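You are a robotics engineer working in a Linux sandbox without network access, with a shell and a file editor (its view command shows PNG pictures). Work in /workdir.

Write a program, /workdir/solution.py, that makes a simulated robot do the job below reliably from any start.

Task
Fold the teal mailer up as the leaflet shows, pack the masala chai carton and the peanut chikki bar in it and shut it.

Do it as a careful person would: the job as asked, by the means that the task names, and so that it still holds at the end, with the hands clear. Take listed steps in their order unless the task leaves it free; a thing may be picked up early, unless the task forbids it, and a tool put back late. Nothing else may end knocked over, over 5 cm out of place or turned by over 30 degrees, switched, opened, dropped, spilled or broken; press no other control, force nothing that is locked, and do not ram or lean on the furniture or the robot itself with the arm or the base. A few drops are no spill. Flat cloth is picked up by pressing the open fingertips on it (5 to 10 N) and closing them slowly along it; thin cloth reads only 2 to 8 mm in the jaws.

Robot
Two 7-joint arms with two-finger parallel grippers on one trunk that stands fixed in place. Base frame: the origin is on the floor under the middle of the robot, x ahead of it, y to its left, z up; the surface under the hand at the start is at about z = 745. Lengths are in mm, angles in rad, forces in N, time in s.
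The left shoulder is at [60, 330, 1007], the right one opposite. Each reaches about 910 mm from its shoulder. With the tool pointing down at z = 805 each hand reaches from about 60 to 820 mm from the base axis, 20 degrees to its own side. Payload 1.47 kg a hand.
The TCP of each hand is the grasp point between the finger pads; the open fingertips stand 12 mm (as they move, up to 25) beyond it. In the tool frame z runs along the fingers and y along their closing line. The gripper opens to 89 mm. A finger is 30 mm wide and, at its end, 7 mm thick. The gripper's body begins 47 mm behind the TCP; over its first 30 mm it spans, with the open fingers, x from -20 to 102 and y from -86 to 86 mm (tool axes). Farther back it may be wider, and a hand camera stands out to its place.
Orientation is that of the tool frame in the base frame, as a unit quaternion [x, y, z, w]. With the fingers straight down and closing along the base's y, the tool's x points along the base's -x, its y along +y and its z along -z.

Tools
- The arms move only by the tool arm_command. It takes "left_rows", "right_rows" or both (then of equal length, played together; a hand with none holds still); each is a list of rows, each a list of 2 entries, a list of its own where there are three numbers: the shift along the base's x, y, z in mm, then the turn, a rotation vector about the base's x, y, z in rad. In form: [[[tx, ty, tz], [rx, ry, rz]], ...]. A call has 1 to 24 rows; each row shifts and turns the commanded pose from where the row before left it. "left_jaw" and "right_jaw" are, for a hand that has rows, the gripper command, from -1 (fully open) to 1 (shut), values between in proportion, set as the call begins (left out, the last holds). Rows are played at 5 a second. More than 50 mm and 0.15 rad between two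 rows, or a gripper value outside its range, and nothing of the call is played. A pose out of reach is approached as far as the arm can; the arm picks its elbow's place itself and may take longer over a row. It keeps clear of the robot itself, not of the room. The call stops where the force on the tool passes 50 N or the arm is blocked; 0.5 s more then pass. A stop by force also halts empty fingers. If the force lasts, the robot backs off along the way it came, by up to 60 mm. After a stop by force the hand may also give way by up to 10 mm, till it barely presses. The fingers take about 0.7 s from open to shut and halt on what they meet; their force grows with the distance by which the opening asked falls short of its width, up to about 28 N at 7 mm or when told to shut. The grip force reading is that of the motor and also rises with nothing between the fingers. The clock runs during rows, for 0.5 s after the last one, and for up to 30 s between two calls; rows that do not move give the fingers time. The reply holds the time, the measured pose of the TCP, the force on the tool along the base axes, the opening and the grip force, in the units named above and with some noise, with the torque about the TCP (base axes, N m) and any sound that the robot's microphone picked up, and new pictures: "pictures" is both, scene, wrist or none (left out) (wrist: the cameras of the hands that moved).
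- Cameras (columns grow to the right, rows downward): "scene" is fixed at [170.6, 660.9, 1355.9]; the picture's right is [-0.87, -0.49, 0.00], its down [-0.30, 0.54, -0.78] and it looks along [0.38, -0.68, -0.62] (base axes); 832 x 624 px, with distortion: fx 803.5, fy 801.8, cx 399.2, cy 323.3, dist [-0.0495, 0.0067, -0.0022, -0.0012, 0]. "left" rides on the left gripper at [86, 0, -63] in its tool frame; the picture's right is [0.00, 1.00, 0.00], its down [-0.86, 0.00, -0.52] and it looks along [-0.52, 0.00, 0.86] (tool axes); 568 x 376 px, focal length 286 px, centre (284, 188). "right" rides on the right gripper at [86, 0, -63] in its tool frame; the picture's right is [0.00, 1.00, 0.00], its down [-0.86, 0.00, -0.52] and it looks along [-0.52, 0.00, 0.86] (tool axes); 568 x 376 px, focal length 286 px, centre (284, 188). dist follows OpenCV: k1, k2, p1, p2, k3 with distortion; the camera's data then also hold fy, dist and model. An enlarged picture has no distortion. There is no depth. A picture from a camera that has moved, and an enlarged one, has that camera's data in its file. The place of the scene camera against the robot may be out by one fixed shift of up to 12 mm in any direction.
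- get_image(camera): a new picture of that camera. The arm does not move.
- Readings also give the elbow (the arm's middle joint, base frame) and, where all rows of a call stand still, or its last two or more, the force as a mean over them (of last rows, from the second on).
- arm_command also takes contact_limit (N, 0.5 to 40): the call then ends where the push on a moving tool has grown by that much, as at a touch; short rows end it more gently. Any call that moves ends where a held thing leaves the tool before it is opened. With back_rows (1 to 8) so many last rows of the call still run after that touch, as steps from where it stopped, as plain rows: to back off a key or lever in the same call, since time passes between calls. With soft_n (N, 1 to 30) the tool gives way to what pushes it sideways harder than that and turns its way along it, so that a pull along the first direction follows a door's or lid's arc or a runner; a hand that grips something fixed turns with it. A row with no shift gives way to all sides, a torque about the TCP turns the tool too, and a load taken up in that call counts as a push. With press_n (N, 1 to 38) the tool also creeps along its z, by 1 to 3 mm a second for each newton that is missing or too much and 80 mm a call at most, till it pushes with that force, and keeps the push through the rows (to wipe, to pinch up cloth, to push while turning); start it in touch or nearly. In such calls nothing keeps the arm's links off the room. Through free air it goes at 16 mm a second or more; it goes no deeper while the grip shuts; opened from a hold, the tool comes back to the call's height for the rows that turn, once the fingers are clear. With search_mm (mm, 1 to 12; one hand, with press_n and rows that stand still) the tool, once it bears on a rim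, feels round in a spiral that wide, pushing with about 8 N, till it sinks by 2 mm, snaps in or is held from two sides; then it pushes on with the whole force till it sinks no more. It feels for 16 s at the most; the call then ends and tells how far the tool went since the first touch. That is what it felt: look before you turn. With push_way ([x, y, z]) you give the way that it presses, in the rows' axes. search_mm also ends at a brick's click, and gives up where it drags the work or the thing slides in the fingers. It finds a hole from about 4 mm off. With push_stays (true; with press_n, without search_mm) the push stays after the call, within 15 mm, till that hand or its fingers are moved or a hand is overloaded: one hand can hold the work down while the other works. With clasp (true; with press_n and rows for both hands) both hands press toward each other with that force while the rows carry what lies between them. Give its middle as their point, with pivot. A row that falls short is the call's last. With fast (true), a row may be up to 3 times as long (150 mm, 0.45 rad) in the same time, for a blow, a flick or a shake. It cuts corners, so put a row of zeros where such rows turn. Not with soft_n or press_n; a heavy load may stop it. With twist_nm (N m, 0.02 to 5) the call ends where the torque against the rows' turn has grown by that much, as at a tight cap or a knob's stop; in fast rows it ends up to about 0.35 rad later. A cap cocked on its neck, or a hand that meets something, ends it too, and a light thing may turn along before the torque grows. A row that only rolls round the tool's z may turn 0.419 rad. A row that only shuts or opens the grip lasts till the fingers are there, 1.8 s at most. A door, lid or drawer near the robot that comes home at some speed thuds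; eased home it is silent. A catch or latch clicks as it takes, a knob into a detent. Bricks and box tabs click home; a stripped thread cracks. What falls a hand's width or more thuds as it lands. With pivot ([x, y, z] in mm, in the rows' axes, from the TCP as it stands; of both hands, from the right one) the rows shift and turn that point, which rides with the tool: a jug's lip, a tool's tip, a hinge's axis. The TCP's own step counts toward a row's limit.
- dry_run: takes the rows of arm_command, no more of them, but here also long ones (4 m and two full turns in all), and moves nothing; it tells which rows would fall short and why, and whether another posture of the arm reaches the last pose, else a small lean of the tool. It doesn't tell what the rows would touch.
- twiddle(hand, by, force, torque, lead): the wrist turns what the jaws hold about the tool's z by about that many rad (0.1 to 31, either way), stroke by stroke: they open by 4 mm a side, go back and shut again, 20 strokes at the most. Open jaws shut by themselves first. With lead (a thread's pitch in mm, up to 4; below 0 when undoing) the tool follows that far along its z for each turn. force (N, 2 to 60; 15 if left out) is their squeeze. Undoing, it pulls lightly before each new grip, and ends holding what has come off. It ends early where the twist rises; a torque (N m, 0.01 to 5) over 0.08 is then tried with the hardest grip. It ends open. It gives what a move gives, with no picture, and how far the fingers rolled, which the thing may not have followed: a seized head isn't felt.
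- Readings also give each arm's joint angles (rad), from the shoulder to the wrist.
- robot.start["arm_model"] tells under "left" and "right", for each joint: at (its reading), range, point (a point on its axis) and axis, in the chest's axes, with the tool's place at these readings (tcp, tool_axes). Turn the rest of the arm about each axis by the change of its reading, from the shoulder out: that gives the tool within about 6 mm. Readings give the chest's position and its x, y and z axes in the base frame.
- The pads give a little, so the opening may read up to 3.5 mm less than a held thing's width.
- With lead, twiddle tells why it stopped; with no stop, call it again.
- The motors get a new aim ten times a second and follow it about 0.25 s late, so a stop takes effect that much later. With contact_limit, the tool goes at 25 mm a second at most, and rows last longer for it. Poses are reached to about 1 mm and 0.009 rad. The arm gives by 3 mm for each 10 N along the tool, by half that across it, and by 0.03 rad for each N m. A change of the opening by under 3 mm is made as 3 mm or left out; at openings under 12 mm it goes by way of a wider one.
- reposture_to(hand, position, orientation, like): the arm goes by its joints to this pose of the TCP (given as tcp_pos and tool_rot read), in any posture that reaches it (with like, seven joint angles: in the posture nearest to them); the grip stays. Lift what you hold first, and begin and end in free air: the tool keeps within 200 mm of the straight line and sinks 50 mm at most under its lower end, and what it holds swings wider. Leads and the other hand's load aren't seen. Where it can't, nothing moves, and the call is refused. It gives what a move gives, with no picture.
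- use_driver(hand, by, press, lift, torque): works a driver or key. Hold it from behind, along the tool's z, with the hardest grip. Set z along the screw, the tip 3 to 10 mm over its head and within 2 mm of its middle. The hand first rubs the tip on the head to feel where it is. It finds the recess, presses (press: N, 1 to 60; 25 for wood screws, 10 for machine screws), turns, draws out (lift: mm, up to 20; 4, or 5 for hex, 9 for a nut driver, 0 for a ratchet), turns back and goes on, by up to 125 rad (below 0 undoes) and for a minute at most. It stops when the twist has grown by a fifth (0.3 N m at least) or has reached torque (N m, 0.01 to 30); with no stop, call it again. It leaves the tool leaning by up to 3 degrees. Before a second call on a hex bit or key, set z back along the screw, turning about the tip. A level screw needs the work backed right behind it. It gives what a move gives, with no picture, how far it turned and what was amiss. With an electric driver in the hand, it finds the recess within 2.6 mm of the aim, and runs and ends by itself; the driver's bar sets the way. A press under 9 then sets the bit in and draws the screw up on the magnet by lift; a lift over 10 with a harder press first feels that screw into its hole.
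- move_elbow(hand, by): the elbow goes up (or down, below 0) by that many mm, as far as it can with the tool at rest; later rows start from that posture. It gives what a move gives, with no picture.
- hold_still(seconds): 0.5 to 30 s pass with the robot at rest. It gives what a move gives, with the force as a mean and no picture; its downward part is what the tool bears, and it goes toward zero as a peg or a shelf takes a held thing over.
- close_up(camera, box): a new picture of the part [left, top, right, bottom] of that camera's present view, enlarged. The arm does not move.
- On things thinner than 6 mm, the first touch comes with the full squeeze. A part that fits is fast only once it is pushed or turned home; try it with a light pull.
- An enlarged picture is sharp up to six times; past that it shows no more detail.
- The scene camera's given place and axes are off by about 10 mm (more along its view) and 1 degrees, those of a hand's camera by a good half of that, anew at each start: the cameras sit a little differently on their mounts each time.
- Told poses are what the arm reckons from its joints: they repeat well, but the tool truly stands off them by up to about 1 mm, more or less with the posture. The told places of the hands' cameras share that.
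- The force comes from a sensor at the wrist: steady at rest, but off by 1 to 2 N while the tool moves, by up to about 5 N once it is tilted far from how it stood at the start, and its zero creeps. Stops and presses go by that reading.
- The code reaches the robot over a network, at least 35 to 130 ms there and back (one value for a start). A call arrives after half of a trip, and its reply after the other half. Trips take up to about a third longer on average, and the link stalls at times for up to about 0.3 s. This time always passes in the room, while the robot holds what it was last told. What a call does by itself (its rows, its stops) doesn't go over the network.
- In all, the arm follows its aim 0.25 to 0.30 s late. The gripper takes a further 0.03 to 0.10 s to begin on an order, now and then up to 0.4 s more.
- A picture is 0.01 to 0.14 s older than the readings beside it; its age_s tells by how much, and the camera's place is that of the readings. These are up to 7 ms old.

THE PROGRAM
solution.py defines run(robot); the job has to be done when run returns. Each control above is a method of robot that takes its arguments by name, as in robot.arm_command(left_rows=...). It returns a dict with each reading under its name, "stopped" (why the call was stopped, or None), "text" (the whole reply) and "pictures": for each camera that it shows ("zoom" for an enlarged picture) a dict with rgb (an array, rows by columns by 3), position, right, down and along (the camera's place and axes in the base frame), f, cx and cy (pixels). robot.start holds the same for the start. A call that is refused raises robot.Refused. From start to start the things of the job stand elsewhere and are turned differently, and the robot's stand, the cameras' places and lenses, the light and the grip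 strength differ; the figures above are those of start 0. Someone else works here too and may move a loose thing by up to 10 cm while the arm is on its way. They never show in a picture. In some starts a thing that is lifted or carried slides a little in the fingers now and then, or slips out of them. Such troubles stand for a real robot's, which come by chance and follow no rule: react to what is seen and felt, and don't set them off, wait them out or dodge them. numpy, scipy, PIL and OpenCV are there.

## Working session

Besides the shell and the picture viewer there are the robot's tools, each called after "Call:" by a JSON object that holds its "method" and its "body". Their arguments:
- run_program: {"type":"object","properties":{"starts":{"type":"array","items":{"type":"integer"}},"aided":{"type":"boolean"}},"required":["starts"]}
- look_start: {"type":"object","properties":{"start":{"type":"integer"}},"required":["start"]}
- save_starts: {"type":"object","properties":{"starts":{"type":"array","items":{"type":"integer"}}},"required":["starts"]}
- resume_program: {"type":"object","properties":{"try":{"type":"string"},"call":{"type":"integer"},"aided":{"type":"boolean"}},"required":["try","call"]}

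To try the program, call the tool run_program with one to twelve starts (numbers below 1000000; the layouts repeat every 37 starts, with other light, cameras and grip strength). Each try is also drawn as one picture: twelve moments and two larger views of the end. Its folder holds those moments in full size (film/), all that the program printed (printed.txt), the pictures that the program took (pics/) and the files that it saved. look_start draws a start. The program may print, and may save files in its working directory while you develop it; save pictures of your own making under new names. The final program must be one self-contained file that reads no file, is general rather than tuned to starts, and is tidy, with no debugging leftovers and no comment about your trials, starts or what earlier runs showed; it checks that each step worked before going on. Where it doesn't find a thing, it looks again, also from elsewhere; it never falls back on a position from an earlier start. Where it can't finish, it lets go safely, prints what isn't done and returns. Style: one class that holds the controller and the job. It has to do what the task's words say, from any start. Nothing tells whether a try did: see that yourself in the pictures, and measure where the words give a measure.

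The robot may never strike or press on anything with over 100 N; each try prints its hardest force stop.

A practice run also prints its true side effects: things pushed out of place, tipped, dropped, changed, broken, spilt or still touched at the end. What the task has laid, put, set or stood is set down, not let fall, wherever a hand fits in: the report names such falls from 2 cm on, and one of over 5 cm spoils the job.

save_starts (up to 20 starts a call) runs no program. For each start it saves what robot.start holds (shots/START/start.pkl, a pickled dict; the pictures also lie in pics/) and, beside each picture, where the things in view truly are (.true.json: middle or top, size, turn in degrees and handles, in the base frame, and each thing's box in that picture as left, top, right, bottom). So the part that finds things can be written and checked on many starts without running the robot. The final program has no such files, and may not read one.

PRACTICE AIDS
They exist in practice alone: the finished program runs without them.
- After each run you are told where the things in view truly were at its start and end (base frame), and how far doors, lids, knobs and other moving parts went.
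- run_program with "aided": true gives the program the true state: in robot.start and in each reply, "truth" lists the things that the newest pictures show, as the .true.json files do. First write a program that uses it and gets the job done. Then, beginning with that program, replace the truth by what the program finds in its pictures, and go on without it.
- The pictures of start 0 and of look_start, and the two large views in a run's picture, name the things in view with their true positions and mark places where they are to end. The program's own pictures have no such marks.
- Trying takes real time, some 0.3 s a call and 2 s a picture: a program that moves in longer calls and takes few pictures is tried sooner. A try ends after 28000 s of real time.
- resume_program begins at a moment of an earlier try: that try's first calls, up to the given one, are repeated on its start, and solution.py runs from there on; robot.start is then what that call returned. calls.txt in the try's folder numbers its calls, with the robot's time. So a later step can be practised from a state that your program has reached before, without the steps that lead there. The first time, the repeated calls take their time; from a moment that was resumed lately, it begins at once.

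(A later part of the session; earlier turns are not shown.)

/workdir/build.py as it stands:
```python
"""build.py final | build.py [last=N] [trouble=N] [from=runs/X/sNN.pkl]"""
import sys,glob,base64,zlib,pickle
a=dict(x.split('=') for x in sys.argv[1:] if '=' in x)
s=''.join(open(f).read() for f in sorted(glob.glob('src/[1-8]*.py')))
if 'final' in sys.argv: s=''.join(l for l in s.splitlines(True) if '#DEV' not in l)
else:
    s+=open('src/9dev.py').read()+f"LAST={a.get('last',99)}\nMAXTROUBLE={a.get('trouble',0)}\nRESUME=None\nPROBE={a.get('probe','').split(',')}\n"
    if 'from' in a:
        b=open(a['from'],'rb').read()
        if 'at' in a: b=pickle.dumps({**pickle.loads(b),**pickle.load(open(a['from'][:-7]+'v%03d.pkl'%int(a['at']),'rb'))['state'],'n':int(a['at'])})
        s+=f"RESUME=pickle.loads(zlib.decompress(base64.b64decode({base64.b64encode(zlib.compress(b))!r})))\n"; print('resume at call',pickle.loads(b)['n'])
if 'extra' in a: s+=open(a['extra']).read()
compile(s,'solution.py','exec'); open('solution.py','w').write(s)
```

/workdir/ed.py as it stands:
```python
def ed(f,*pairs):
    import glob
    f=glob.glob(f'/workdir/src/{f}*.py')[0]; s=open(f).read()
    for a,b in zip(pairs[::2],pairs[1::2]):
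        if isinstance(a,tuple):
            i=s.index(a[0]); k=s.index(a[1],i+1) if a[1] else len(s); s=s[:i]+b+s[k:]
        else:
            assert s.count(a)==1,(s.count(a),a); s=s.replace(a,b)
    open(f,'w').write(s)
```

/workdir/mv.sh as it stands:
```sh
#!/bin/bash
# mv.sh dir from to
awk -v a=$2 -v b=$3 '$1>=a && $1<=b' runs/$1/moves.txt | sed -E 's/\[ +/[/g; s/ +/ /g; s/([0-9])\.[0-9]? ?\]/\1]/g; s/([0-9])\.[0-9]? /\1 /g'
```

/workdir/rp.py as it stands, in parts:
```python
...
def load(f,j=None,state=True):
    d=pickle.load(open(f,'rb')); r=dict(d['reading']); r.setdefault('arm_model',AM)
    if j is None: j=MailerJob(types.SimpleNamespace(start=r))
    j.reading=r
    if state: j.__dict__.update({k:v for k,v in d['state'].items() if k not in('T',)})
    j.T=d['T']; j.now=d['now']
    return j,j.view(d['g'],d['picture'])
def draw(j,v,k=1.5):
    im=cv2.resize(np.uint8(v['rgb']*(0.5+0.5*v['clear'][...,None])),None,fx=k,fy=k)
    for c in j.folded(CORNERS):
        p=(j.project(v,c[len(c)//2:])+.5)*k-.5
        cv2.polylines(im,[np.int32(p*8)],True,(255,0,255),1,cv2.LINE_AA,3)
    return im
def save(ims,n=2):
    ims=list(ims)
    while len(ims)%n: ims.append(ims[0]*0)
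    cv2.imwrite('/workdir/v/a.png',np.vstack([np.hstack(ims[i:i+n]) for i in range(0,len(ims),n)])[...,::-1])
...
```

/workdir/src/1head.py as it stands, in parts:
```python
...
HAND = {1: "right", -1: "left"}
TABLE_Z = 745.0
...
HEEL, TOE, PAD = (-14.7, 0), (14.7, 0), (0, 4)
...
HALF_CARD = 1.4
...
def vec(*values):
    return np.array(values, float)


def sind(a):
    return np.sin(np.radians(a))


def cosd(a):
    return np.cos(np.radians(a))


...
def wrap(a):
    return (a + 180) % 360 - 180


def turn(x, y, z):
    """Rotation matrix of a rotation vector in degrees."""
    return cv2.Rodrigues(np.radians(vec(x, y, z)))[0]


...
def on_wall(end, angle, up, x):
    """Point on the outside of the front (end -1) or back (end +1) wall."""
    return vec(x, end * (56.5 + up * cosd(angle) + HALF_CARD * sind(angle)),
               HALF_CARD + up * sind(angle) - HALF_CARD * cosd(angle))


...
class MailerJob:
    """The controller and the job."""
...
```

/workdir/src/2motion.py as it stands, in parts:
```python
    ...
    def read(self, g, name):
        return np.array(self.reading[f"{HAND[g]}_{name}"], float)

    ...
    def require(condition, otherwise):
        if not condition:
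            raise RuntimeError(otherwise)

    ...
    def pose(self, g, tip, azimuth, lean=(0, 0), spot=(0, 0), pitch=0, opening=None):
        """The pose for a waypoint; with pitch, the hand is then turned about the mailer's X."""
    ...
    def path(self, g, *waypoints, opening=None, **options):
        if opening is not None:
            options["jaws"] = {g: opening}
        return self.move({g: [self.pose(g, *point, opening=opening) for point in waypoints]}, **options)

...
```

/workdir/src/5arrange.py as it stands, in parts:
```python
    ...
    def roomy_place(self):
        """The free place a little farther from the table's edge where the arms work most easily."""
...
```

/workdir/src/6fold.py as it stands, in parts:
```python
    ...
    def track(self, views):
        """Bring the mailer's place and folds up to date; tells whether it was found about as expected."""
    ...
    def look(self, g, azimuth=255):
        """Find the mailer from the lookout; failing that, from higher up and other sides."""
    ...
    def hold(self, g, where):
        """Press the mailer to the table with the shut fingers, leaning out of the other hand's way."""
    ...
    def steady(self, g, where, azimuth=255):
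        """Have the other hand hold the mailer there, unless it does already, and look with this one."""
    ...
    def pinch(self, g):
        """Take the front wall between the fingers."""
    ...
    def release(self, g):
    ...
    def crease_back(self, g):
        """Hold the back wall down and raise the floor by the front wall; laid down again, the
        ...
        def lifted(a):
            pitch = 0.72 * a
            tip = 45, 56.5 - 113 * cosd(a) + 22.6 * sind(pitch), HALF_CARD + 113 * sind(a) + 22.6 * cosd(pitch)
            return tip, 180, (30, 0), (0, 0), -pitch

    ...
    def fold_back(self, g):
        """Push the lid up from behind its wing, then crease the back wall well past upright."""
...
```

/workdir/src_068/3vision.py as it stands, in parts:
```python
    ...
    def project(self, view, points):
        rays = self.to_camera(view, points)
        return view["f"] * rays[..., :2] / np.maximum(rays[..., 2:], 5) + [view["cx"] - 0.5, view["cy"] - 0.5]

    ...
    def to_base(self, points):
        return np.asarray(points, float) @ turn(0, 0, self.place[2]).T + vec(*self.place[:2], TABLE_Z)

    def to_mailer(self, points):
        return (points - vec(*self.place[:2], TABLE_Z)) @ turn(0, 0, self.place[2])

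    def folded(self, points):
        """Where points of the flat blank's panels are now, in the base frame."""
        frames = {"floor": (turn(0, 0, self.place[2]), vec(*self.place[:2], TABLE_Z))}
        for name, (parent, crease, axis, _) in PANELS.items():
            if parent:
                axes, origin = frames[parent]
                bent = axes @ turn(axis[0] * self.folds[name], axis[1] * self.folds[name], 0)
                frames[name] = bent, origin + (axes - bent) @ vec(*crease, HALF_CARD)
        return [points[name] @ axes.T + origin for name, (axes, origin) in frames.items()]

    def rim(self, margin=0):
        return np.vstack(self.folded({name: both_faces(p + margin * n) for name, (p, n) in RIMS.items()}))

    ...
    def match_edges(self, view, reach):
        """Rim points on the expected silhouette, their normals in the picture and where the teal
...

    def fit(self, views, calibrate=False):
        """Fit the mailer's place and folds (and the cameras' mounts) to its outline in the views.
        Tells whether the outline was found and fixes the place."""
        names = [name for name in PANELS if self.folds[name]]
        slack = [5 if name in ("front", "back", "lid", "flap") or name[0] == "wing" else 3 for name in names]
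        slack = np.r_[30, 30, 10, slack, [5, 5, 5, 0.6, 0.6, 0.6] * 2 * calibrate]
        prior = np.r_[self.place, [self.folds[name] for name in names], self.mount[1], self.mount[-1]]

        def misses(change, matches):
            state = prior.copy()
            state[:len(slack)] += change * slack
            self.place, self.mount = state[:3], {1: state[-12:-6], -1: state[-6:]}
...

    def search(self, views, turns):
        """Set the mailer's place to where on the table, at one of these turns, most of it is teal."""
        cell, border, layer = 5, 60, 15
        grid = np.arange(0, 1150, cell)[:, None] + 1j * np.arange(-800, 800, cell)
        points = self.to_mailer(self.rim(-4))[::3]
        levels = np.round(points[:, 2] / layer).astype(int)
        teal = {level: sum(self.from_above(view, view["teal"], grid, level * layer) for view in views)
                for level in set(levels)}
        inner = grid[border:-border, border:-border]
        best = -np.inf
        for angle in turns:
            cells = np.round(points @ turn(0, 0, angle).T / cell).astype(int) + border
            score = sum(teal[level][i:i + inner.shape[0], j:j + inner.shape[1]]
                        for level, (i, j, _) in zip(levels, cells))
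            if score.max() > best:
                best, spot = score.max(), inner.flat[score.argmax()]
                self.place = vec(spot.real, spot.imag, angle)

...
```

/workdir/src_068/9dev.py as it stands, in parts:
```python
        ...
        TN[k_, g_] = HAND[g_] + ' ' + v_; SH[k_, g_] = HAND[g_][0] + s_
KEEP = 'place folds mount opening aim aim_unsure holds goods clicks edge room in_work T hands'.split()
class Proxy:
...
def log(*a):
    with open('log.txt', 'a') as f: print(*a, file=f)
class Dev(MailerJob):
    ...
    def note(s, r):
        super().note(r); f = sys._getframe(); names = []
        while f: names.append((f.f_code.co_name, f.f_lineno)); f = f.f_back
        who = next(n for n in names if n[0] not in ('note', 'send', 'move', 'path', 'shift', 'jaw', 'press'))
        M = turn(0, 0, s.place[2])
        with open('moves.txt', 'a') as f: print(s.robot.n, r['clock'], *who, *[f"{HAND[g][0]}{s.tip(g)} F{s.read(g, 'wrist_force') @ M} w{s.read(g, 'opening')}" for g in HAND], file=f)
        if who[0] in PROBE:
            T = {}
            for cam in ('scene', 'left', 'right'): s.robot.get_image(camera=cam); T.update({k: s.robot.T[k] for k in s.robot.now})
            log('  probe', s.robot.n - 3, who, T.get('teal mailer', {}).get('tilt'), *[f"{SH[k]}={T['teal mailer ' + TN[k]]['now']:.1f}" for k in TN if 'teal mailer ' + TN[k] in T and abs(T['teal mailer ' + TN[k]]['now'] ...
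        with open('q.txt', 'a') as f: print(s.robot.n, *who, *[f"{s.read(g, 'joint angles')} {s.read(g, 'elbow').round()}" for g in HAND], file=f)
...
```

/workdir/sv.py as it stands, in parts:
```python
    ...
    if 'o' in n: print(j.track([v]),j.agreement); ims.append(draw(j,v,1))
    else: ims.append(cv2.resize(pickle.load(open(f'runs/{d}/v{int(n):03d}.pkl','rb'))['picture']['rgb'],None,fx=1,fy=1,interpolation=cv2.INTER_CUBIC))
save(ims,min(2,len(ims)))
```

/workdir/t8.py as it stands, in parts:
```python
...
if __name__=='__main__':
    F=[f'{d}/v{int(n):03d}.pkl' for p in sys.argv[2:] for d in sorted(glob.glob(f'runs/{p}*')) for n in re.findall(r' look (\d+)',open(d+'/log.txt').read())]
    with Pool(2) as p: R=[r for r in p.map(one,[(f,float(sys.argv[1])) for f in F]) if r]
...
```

View /workdir/v/a.png

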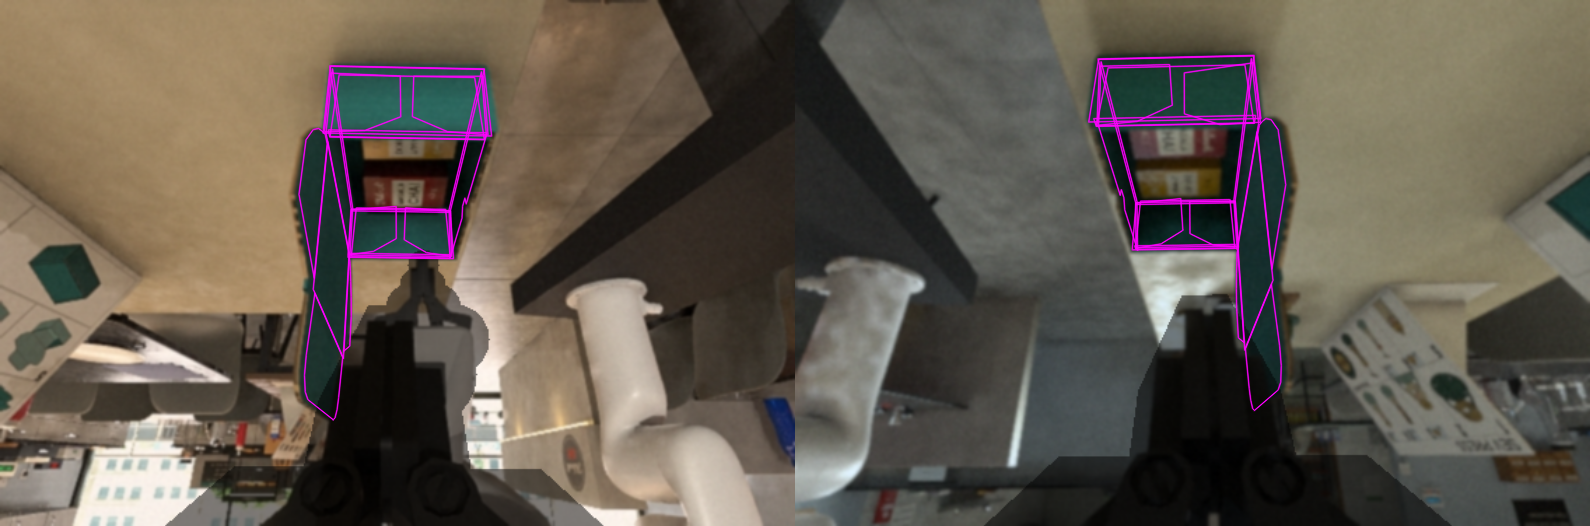

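```bash
cd /workdir && python3 - <<'E'
from rp import *
ims=[]
j,v=load(f'runs/070_start39/v251.pkl'); j.track([v])
print({k:v[k] for k in v if k not in('rgb','clear','green','teal','cut_edges','axes')}); print({k:round(x) for k,x in j.folds.items()})
print({k[12:]:t['now'] for k,t in j.T.items() if 'now' in t and k in j.now})
raw=pickle.load(open('runs/070_start39/v251.pkl','rb'))['picture']['rgb']
k=4
sl=np.s_[35*k:200*k,200*k:370*k]
a=cv2.resize(raw,None,fx=k,fy=k,interpolation=cv2.INTER_CUBIC)
b=draw(j,v,k)
f,n,e,_=j.match_edges(v,6); p=j.project(v,j.rim()[f]); q=p+n*(e-(p*n).sum(1))[:,None]
for x in q: cv2.circle(b,np.int32((x+.5)*k-.5).tolist(),2,(255,255,0),-1)
save([a[sl],b[sl]],2)
E
```

```text
{'position': array([ 557. , -226.9, 1005.7]), 'right': array([-1. , -0.2,  0. ]), 'down': array([-0.1,  0.4,  0.9]), 'along': array([-0.2,  0.9, -0.4]), 'f': 285.9, 'cx': 284.0, 'cy': 188.0, 'age_s': 0.032, 'g': 1}
{'floor': 0, 'front': 92, 'back': 91, 'lid': 0, 'flap': -2, ('front ear', 1): 93, ('back ear', 1): 92, ('outer', 1): 92, ('top', 1): 93, ('inner', 1): 86, ('wing', 1): 0, ('front ear', -1): 93, ('back ear', -1): 98, ('outer', -1): 92, ('top', -1): 93, ('inner', -1): 86, ('wing', -1): 0}
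{'left front ear': 90.0, 'left inner wall': 95.6, 'left wall top': 83.7, 'left outer wall': 90.4, 'right wall top': 83.1, 'front wall': 90.3, 'left back ear': 90.1, 'back wall': 89.4, 'left lid wing': 0.1, 'right lid wing': 0.9, 'lid': -1.1, 'tuck flap': -0.2}
```

View /workdir/v/a.png

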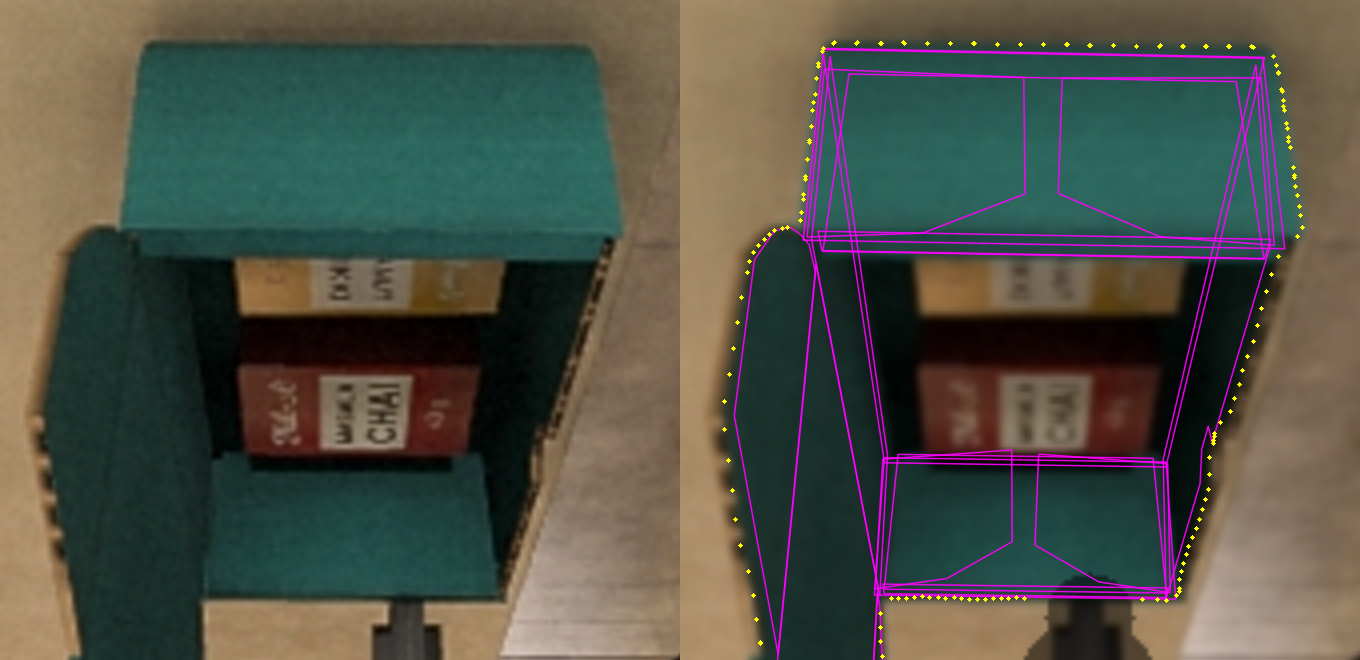

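```bash
cd /workdir && cat > t13.py <<'E'
from rp import *
import re,inspect,textwrap
src=''.join(open(f).read() for f in sorted(glob.glob('/workdir/src/3*.py')))
fit=textwrap.dedent(src[src.index('    def fit('):src.index('    def search(')])
exec(fit.replace('def fit','def fit2').replace('if self.folds[name]]','if self.folds[name] and name not in FIX]'))
FIX={'front':90,'back':90,**{(k,g):a for g in HAND for k,a in [('front ear',90),('back ear',90),('outer',90),('top',85),('inner',95)]}}
R=[]
for d in sorted(glob.glob('runs/070*'))[int(sys.argv[1])::2]:
    t=open(d+'/log.txt').read(); t=t[t.index('STEP 11'):]
    for n in re.findall(r'look (\d+)',t)[::2]:
        r=[]
        for mode in (0,1):
            j,v=load(f'{d}/v{int(n):03d}.pkl'); m=j.T['teal mailer']
            if 'teal mailer' not in j.now: break
            if mode: j.folds.update(FIX); fit2(j,[v])
            else: j.fit([v])
            r+=[*j.to_mailer(vec(*m['centre']))[:2],wrap(m['yaw']-j.place[2]),j.agreement]
        if r: R.append(r)
R=np.array(R); np.set_printoptions(precision=2); print(len(R),R.mean(0),R.std(0),abs(R).max(0),R.min(0),sep='\n')
E
export OMP_NUM_THREADS=1; python3 t13.py 0 > o0 & python3 t13.py 1 > o1; wait; cat o0 o1
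```

```text
90
[-0.09 -0.75 -0.02  0.89 -0.02 -0.58 -0.02  0.79]
[0.74 1.08 0.44 0.04 0.72 1.44 0.57 0.09]
[1.73 4.04 1.04 0.99 1.83 3.96 1.32 0.93]
[-1.73 -4.04 -1.04  0.78 -1.83 -3.96 -1.32  0.43]
90
[-0.05 -0.54  0.01  0.9   0.01 -0.37  0.04  0.8 ]
[0.84 0.89 0.33 0.06 0.91 1.45 0.44 0.1 ]
[2.65 3.02 0.88 0.98 2.53 4.73 1.19 0.95]
[-1.8  -3.02 -0.87  0.56 -2.14 -4.73 -1.07  0.54]
```

```bash
cd /workdir && cat > t14.py <<'E'
from rp import *
import re,inspect,textwrap
src=''.join(open(f).read() for f in sorted(glob.glob('/workdir/src/3*.py')))
fit=textwrap.dedent(src[src.index('    def fit('):src.index('    def search(')])
exec(fit.replace('def fit','def fit2').replace('if self.folds[name]]','if self.folds[name] and name not in FIX]'))
exec(textwrap.dedent(src[src.index('    def folded('):src.index('    def rim(')]).replace('HALF_CARD','HZ')); MailerJob.folded=folded
FIX={'front':90,'back':90,**{(k,g):a for g in HAND for k,a in [('front ear',90),('back ear',90),('outer',90),('top',85),('inner',95)]}}
R=[]
HZ=float(sys.argv[1])
for d in sorted(glob.glob('runs/070*')):
    t=open(d+'/log.txt').read(); t=t[t.index('STEP 11'):]
    for n in re.findall(r'look (\d+)',t)[::5]:
        r=[]
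        for mode in (0,1):
            j,v=load(f'{d}/v{int(n):03d}.pkl'); m=j.T['teal mailer']
            if 'teal mailer' not in j.now: break
            j.folds.update(FIX)
            if mode:  fit2(j,[v])
            else: j.fit([v])
            r+=[*j.to_mailer(vec(*m['centre']))[:2],wrap(m['yaw']-j.place[2]),j.agreement]
        if r: R.append(r)
R=np.array(R); np.set_printoptions(precision=2); print(HZ,len(R),R.mean(0),R.std(0),abs(R).max(0),sep='\n')
E
export OMP_NUM_THREADS=1; python3 t14.py 1.4 > o0 & python3 t14.py 2.8 > o1; wait; cat o0 o1
```

```text
1.4
78
[-0.03 -0.66 -0.08  0.9   0.09 -0.37 -0.03  0.78]
[0.88 0.9  0.39 0.06 0.89 1.3  0.48 0.09]
[2.92 3.43 0.88 0.99 2.85 3.52 1.52 0.94]
2.8
78
[-0.03 -1.03 -0.03  0.87  0.45  0.04  0.15  0.59]
[1.03 1.02 0.45 0.07 1.56 1.87 0.92 0.1 ]
[2.95 2.96 0.93 1.   4.24 5.52 2.05 0.82]
```

```bash
cd /workdir && python3 - <<'E'
from ed import ed
ed('1','"rim": ((87, -20, 68), 5,','"rim": ((87, -20, 68), 10,',
'''        self.mount = {g''','''        self.tipped = False  # whether it lies on its back wall rather than on its floor
        self.mount = {g''')
ed('3','''        frames = {"floor": (turn(0, 0, self.place[2]), vec(*self.place[:2], TABLE_Z))}
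''','''        axes, hinge = turn(0, 0, self.place[2]) @ turn(-self.folds["back"] * self.tipped, 0, 0), vec(0, 56.5, HALF_CARD)
        frames = {"floor": (axes, self.to_base(hinge) - axes @ hinge)}
''')
ed('6','''        self.holds[g] = where
''','''        self.holds[g], self.tipped = where, where == "back wall"
''',
('    def crease_back(','    def fold_back('),'''    def crease_back(self, g):
        """Crease the back wall till it slants off the table far enough for a finger to get under the lid."""
        self.steady(g, self.holds.get(-g, "side wall"), 90)
        for _ in range(3):
            if self.folds["back"] < 20:
                self.raise_floor(g)
                self.look(g)
        self.require(self.folds["back"] >= 20, "the back wall did not rise")

    def raise_floor(self, g):
        """Hold the back wall down, raise the floor by the front wall and lay it down again where there is room."""
        def lifted(a):
            pitch = 0.72 * a
            tip = 45, 56.5 - 113 * cosd(a) + 22.6 * sind(pitch), HALF_CARD + 113 * sind(a) + 22.6 * cosd(pitch)
            return tip, 180, (30, 0), (0, 0), -pitch

        first = max(0, self.folds["back"])
        self.pinch(g)
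        self.release(-g)
        self.path(g, lifted(first))
        self.hold(-g, "back wall")
        self.path(g, *map(lifted, np.linspace(first, 60, 7)), dwell=20)
        self.require(self.read(g, "opening") > 1, "the front wall slipped out of the fingers")
        self.path(g, *map(lifted, (50, 40, 30)))
        self.folds["back"] = 26
        self.release(-g)
        self.path(-g, ((210, 40, 115), 90, (33, 0), PAD))
        self.place = self.roomy_place()
        self.path(g, *map(lifted, (30, 20, 10, 0)), step=5, contact_limit=7)
        self.hold(-g, "side wall")

''')
E
cat > x.py <<'E'
def ff(self, g):
    def against(a, lean):
        return on_wall(-1, a, 53, 40), 90, (0, -lean), TOE
    self.holds[-g]='blank'; self.aim[g]=self.pose(g,*against(122,15))
    for a in range(126,151,3): self.path(g, against(a, np.interp(a,[122,136,150],[15,12,10])), step=3)
    self.robot.get_image(camera='right'); self.robot.get_image(camera='left')
    raise StopIteration
MailerJob.fold_front = ff
E
python3 build.py from=runs/070_start41/s02.pkl at=31 extra=x.py
```

```text
resume at call 31
```

Call:
{"method": "resume_program", "body": {"try": "070_start41", "call": 34}}

```text
start 41: the program ran to its end; ended at 54 s after 11 calls; force stops 0; side effects: gift box is still touched; gift box front is still touched; picture: runs/072_start41/film.png
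truly, at the start (base frame, mm): teal mailer middle [551.0, -55.0, 746.0], turned -68.0 degrees; masala chai carton middle [615.0, 310.0, 755.0], turned 63.0 degrees; teal mailer inside top [554.0, -54.0, 748.0], turned -68.0 degrees; peanut chikki bar middle [641.0, -349.0, 753.0], turned -93.0 degrees; teal mailer left inner wall middle [477.0, 124.0, 746.0], turned to 0.0 degrees (shut 90.0, open 0.0); teal mailer left wall top middle [490.0, 92.0, 746.0], turned to 0.0 degrees (shut 90.0, open 0.0); teal mailer left outer wall middle [503.0, 60.0, 746.0], turned to -0.0 degrees (shut 90.0, open 0.0); teal mailer left front ear middle [427.0, 18.0, 746.0], turned to -0.0 degrees (shut 90.0, open 0.0); teal mailer left back ear middle [587.0, 84.0, 746.0], turned to 0.0 degrees (shut 90.0, open 0.0); teal mailer right front ear middle [514.0, -195.0, 746.0], turned to -0.0 degrees (shut 90.0, open 0.0); teal mailer front wall middle [470.0, -89.0, 746.0], turned to 0.0 degrees (shut 90.0, open 0.0); teal mailer left lid wing middle [673.0, 108.0, 746.0], turned to 0.0 degrees (shut 90.0, open 0.0); teal mailer back wall middle [632.0, -22.0, 746.0], turned to -0.0 degrees (shut 90.0, open 0.0); teal mailer right outer wall middle [598.0, -171.0, 746.0], turned to -0.0 degrees (shut 90.0, open 0.0); teal mailer right wall top middle [611.0, -203.0, 746.0], turned to 0.0 degrees (shut 90.0, open 0.0); teal mailer right inner wall middle [624.0, -235.0, 746.0], turned to 0.0 degrees (shut 90.0, open 0.0)
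truly, at the end (base frame, mm): teal mailer middle [453.0, 1.0, 746.0], turned -87.0 degrees; masala chai carton middle [615.0, 310.0, 755.0], turned 63.0 degrees; teal mailer inside top [457.0, 1.0, 748.0], turned -87.0 degrees; peanut chikki bar middle [641.0, -349.0, 753.0], turned -93.0 degrees; teal mailer front wall middle [422.0, 0.0, 764.0], turned to 145.9 degrees (shut 90.0, open 0.0); teal mailer back wall middle [541.0, 5.0, 747.0], turned to 0.0 degrees (shut 90.0, open 0.0); teal mailer left front ear middle [410.0, 112.0, 772.0], turned to -24.9 degrees (shut 90.0, open 0.0); teal mailer right outer wall middle [458.0, -124.0, 747.0], turned to 0.0 degrees (shut 90.0, open 0.0); teal mailer right back ear middle [544.0, -110.0, 747.0], turned to 0.0 degrees (shut 90.0, open 0.0); teal mailer right front ear middle [420.0, -113.0, 772.0], turned to -24.9 degrees (shut 90.0, open 0.0); teal mailer left outer wall middle [447.0, 126.0, 747.0], turned to 0.0 degrees (shut 90.0, open 0.0); teal mailer right wall top middle [460.0, -159.0, 747.0], turned to 0.1 degrees (shut 90.0, open 0.0); teal mailer left wall top middle [446.0, 161.0, 747.0], turned to 0.1 degrees (shut 90.0, open 0.0); teal mailer left back ear middle [534.0, 120.0, 747.0], turned to 0.0 degrees (shut 90.0, open 0.0); teal mailer lid middle [627.0, 9.0, 747.0], turned to -0.0 degrees (shut 90.0, open 0.0); teal mailer right inner wall middle [461.0, -193.0, 747.0], turned to 0.0 degrees (shut 90.0, open 0.0)
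truly, parts that move: teal mailer left inner wall turns from 90 (shut) to 0 (open) degrees: 0 at the start, 0 to 0 on the way, -0 at the end; teal mailer left wall top turns from 90 (shut) to 0 (open) degrees: 0 at the start, 0 to 0.1 on the way, 0.1 at the end; teal mailer left outer wall turns from 90 (shut) to 0 (open) degrees: -0 at the start, -0 to -0 on the way, 0 at the end; teal mailer left front ear turns from 90 (shut) to 0 (open) degrees: -0 at the start, -24.9 to -0 on the way, -24.9 at the end; teal mailer left back ear turns from 90 (shut) to 0 (open) degrees: 0 at the start, 0 to 0 on the way, 0 at the end; teal mailer right front ear turns from 90 (shut) to 0 (open) degrees: -0 at the start, -24.9 to -0 on the way, -24.9 at the end; teal mailer front wall turns from 90 (shut) to 0 (open) degrees: 0 at the start, 0 to 145.9 on the way, 145.9 at the end; teal mailer left lid wing turns from 90 (shut) to 0 (open) degrees: 0 at the start, 0 to 0 on the way, 0 at the end
stopped at step 2
```

```bash
cd /workdir && ./mv.sh 072_start41 0 999; cat runs/072_start41/q.txt | cut -c1-170; grep -E "^3[45] " runs/070_start41/calls.txt | cut -c1-300
```

```text
32 46 ff 1401 r[27 30 3] F[0 -0 21] w0 l[40 -40 43] F[0 -1 1] w0.0
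33 47 ff 1401 r[27 30 3] F[0 -0 21] w0 l[40 -38 41] F[0 -1 3] w0.0
34 48 ff 1401 r[27 30 3] F[0 -0 21] w0 l[40 -36 39] F[0 -0 4] w0.0
35 49 ff 1401 r[27 30 3] F[0 0 20] w0 l[40 -34 38] F[1 -2 2] w0.0
36 50 ff 1401 r[27 30 3] F[0 -0 21] w0 l[40 -32 37] F[-0 -3 4] w0.0
37 51 ff 1401 r[27 30 3] F[0 -0 21] w0 l[40 -31 35] F[-0 -3 5] w0.0
38 51 ff 1401 r[27 30 3] F[0 -0 21] w0 l[40 -29 33] F[-0 -4 7] w0.0
39 52 ff 1401 r[27 30 3] F[0 -0 21] w0 l[40 -28 32] F[-1 -5 8] w0.0
40 53 ff 1401 r[27 30 3] F[0 0 20] w0 l[40 -27 30] F[-1 -6 9] w0.0
32 ff 1401 [ 0.5  0.4  0.   2.2  1.2  0.6 -0.6] [ 210. -253. 1252.] [ 0.1  0.2  0.6  2.4 -0.6  0.5  1.3] [ 145.  292. 1290.]
33 ff 1401 [ 0.5  0.4  0.   2.2  1.2  0.6 -0.6] [ 210. -253. 1252.] [ 0.1  0.2  0.6  2.4 -0.6  0.5  1.3] [ 150.  292. 1288.]
34 ff 1401 [ 0.5  0.4  0.   2.2  1.2  0.6 -0.6] [ 210. -253. 1252.] [ 0.1  0.2  0.6  2.4 -0.6  0.5  1.3] [ 154.  292. 1287.]
35 ff 1401 [ 0.5  0.4  0.   2.2  1.2  0.6 -0.6] [ 210. -253. 1252.] [ 0.1  0.2  0.6  2.4 -0.6  0.5  1.2] [ 158.  292. 1285.]
36 ff 1401 [ 0.5  0.4  0.   2.2  1.2  0.6 -0.6] [ 211. -253. 1252.] [ 0.1  0.2  0.6  2.4 -0.6  0.5  1.2] [ 161.  292. 1284.]
37 ff 1401 [ 0.5  0.4  0.   2.2  1.2  0.6 -0.6] [ 211. -253. 1252.] [ 0.1  0.2  0.6  2.4 -0.6  0.5  1.2] [ 164.  293. 1284.]
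38 ff 1401 [ 0.5  0.4  0.   2.2  1.2  0.6 -0.6] [ 211. -253. 1252.] [ 0.1  0.2  0.6  2.4 -0.6  0.5  1.2] [ 167.  293. 1282.]
39 ff 1401 [ 0.5  0.4  0.   2.2  1.2  0.6 -0.6] [ 211. -253. 1252.] [ 0.1  0.2  0.6  2.4 -0.6  0.5  1.2] [ 170.  293. 1281.]
40 ff 1401 [ 0.5  0.4  0.   2.2  1.2  0.6 -0.6] [ 211. -253. 1252.] [ 0.   0.3  0.6  2.4 -0.6  0.5  1.2] [ 173.  293. 1280.]
34 45.7 s arm_command
35 48.6 s arm_command
```

```bash
cd /workdir && ls runs/072_start41/film | tail -3; python3 - <<'E'
from rp import *
a=[cv2.imread(f)[...,::-1] for f in sorted(glob.glob('runs/072_start41/pics/*.png'))[-2:]]
f=cv2.imread('runs/072_start41/film.png')[...,::-1]; print(f.shape)
f=f[int(f.shape[0]*.6):]; f=cv2.resize(f,(1136,int(f.shape[0]*1136/f.shape[1])))
cv2.imwrite('v/a.png',np.vstack([np.hstack(a),f])[...,::-1])
E
```

```text
09_47s.png
10_52s.png
11_54s.png
(1000, 1280, 3)
```

View /workdir/v/a.png

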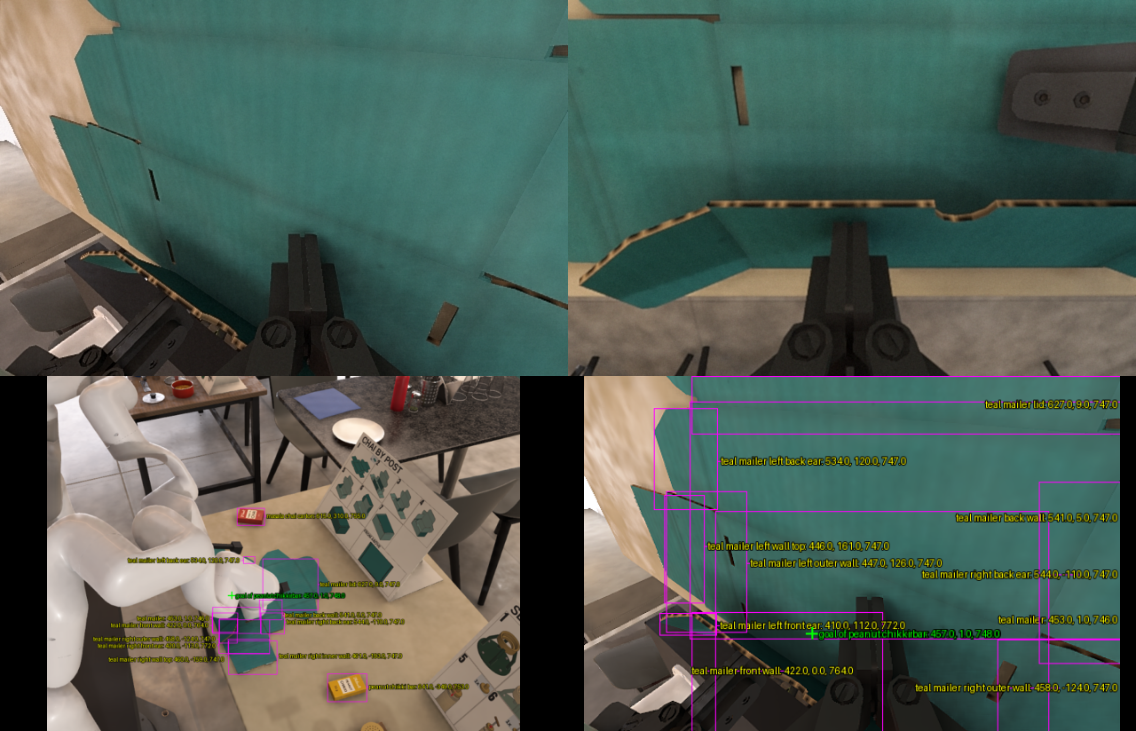

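```bash
cd /workdir && sed -i "s/^KEEP = 'place /KEEP = 'tipped place /" src/9dev.py && python3 build.py from=runs/070_start50/s18.pkl at=310 probe=tuck_lid
```

```text
resume at call 310
```

Call:
{"method": "resume_program", "body": {"try": "070_start50", "call": 310, "aided": true}}

```text
start 50: the program ran to its end; ended at 630 s after 40 calls; force stops 0; side effects: none; picture: runs/073_start50/film.png
truly, at the start (base frame, mm): teal mailer middle [475.0, 133.0, 746.0], turned -93.0 degrees; masala chai carton middle [646.0, 397.0, 755.0], turned -128.0 degrees; teal mailer inside top [479.0, 133.0, 748.0], turned -93.0 degrees; peanut chikki bar middle [660.0, -248.0, 753.0], turned -52.0 degrees; teal mailer right inner wall middle [464.0, -61.0, 746.0], turned to 0.0 degrees (shut 90.0, open 0.0); teal mailer right wall top middle [466.0, -27.0, 746.0], turned to 0.0 degrees (shut 90.0, open 0.0); teal mailer right outer wall middle [468.0, 8.0, 746.0], turned to -0.0 degrees (shut 90.0, open 0.0); teal mailer right front ear middle [382.0, 23.0, 746.0], turned to -0.0 degrees (shut 90.0, open 0.0); teal mailer right back ear middle [555.0, 13.0, 746.0], turned to 0.0 degrees (shut 90.0, open 0.0); teal mailer right lid wing middle [644.0, 18.0, 746.0], turned to 0.0 degrees (shut 90.0, open 0.0); teal mailer front wall middle [387.0, 138.0, 746.0], turned to 0.0 degrees (shut 90.0, open 0.0); teal mailer back wall middle [563.0, 128.0, 746.0], turned to -0.0 degrees (shut 90.0, open 0.0); steel gathiya die middle [614.0, -347.0, 767.0], turned 12.0 degrees; teal mailer lid middle [649.0, 123.0, 746.0], turned to -0.0 degrees (shut 90.0, open 0.0); die rest middle [659.0, -337.0, 755.0], turned -78.0 degrees; brass sev die middle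 [704.0, -327.0, 767.0], turned 12.0 degrees
truly, at the end (base frame, mm): teal mailer right wall top middle [516.0, -91.0, 810.0], turned to 83.8 degrees (shut 90.0, open 0.0); teal mailer right lid wing middle [515.0, -81.0, 784.0], turned to 93.3 degrees (shut 90.0, open 0.0); teal mailer right outer wall middle [517.0, -94.0, 778.0], turned to 89.6 degrees (shut 90.0, open 0.0); teal mailer right inner wall middle [515.0, -87.0, 779.0], turned to 95.5 degrees (shut 90.0, open 0.0); teal mailer lid middle [497.0, -2.0, 807.0], turned to 91.4 degrees (shut 90.0, open 0.0); teal mailer front wall middle [441.0, -15.0, 778.0], turned to 89.4 degrees (shut 90.0, open 0.0); teal mailer tuck flap middle [444.0, -14.0, 777.0], turned to 88.1 degrees (shut 90.0, open 0.0); teal mailer back wall middle [551.0, 10.0, 778.0], turned to 91.0 degrees (shut 90.0, open 0.0); teal mailer left wall top middle [476.0, 85.0, 810.0], turned to 85.0 degrees (shut 90.0, open 0.0); teal mailer left lid wing middle [480.0, 76.0, 784.0], turned to 93.3 degrees (shut 90.0, open 0.0); teal mailer left inner wall middle [477.0, 82.0, 779.0], turned to 94.3 degrees (shut 90.0, open 0.0); teal mailer left outer wall middle [476.0, 89.0, 778.0], turned to 89.6 degrees (shut 90.0, open 0.0); steel gathiya die middle [614.0, -347.0, 767.0], turned 12.0 degrees; die rest middle [659.0, -337.0, 755.0], turned -78.0 degrees; brass sev die middle [704.0, -327.0, 767.0], turned 12.0 degrees; press cap middle [565.0, -445.0, 793.0], turned 12.0 degrees
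truly, parts that move: teal mailer right inner wall turns from 90 (shut) to 0 (open) degrees: 0 at the start, 0 to 109 on the way, 95.5 at the end; teal mailer right wall top turns from 90 (shut) to 0 (open) degrees: 0 at the start, 0 to 99.3 on the way, 83.8 at the end; teal mailer right outer wall turns from 90 (shut) to 0 (open) degrees: -0 at the start, -0.9 to 90.4 on the way, 89.6 at the end; teal mailer right front ear turns from 90 (shut) to 0 (open) degrees: -0 at the start, -24 to 162.7 on the way, 89.5 at the end; teal mailer right back ear turns from 90 (shut) to 0 (open) degrees: 0 at the start, -44.5 to 157.9 on the way, 89.5 at the end; teal mailer right lid wing turns from 90 (shut) to 0 (open) degrees: 0 at the start, 0 to 161.1 on the way, 93.3 at the end; teal mailer front wall turns from 90 (shut) to 0 (open) degrees: 0 at the start, 0 to 145.2 on the way, 89.4 at the end; teal mailer back wall turns from 90 (shut) to 0 (open) degrees: -0 at the start, -0 to 152.5 on the way, 91 at the end
The mailer is folded, packed and shut.
```

```bash
cd /workdir && d=$(ls -d runs/073*); sed -E 's/ [lr]([fb]e|O|T|I)=[0-9./]+//g' $d/log.txt | cut -c1-150; ./mv.sh ${d#runs/} 0 999 | cut -c1-110
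```

```text
STEP 18 tucking the lid in call 310 t 591.9
 look 311 l ok 0.94 [0.5 0.4 0.2] [497.4  -3.2 283. ] err [-0.3 -0.3 -0.   0. ] F=94/90 B=92/91 lid=32/34 flap=67/66
  probe 312 ('tuck_lid', 1094) 0 F=90.1 B=90.8 lid=34.2 flap=66.4 rw=93.3 lw=93.3
  probe 316 ('tuck_lid', 1095) 0 F=89.5 B=91.2 lid=70.7 flap=103.2 rw=93.3 lw=93.3
  probe 320 ('tuck_lid', 1095) 0 F=89.5 B=91.2 lid=76.3 flap=100.5 rw=93.3 lw=93.3
  probe 324 ('tuck_lid', 1098) 0 F=89.5 B=91.2 lid=76.3 flap=100.5 rw=93.3 lw=93.3
 look 330 l ok 0.96 [0.5 0.4 0.3] [497.4  -3.2 282.9] err [-0.3 -0.4  0.1  0. ] F=93/90 B=91/91 lid=78/76 flap=103/100
  probe 331 ('tuck_lid', 1102) 0 F=89.5 B=91.0 lid=76.2 flap=100.5 rw=93.3 lw=93.3
  probe 335 ('tuck_lid', 1104) 0 F=89.4 B=91.1 lid=87.0 flap=92.5 rw=93.3 lw=93.3
  probe 339 ('tuck_lid', 1105) 0 F=89.4 B=90.9 lid=91.5 flap=88.1 rw=93.3 lw=93.3
  probe 343 ('tuck_lid', 1107) 0 F=89.4 B=91.0 lid=91.4 flap=88.1 rw=93.3 lw=93.3
 look 348 l ok 0.98 [0.5 0.4 0.2] [497.7  -2.4 283.1] err [ 0.4 -0.8 -0.1  0. ] F=93/89 B=92/91 lid=91/91 flap=88/nan
312 595 tuck_lid 1094 r[101 -17 62] F[0 -3 21] w0 l[28 -21 165] F[0 -0 0] w36.8
316 600 tuck_lid 1095 r[101 -17 62] F[1 -3 21] w0 l[28 -38 81] F[-1 0 2] w37.1
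320 605 tuck_lid 1095 r[101 -17 62] F[0 -2 21] w0 l[28 -39 77] F[0 0 2] w37.1
324 607 tuck_lid 1098 r[101 -17 62] F[0 -2 21] w0 l[60 -55 170] F[-0 -0 0] w36.8
328 609 park 745 r[101 -17 62] F[0 -4 22] w0 l[175 9 234] F[-0 -0 0] w0.0
329 614 repose 330 r[101 -17 62] F[0 -4 22] w0 l[174 9 235] F[-0 -0 0] w0.0
331 616 tuck_lid 1102 r[101 -17 62] F[0 -3 22] w0 l[27 -39 139] F[0 0 0] w0.0
335 620 tuck_lid 1104 r[101 -17 62] F[1 -4 22] w0 l[28 -44 70] F[0 0 2] w0.0
339 624 tuck_lid 1105 r[101 -17 62] F[1 -3 21] w0 l[28 -44 61] F[-3 -1 8] w0.0
343 626 tuck_lid 1107 r[101 -17 62] F[1 -3 21] w0 l[28 -44 117] F[0 -0 0] w0.0
347 627 park 745 r[100 -17 62] F[0 -2 21] w0 l[174 9 236] F[0 -0 0] w0.0
349 629 let_go 1286 r[101 -17 62] F[0 -2 21] w0 l[185 9 252] F[0 0 0] w0.0
350 630 release 838 r[113 -23 140] F[0 0 0] w0 l[185 9 252] F[0 -0 0] w0.0
```

```bash
cd /workdir && sed -n '/STEP 11/,/STEP 12/p' runs/070_start44/log.txt | grep sight | sed -E 's/\[\[.*\]\]//' | cut -c1-120; ./mv.sh 070_start44 193 195 | cut -c1-110; python3 build.py trouble=3
```

```text
 sight 193 [652.  341.8  37.9]  ([653.0, 342.0, 755.0], 38.0, 0)
 sight 208 [591.6 285.6  42.8]  ([592.0, 286.0, 755.0], 42.0, 0)
 sight 212 [591.9 286.5  42.8]  ([592.0, 286.0, 755.0], 42.0, 0)
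 sight 241 [517.3   3.9  92.1]  ([516.0, 3.0, 758.0], 92.0, 0)
194 367 pick 1165 r[136 -67 235] F[0 0 -0] w0 l[325 179 44] F[-0 -0 -0] w73.5
195 370 pick 1167 r[136 -67 235] F[0 0 -0] w0 l[325 179 11] F[-0 -0 2] w73.9
```

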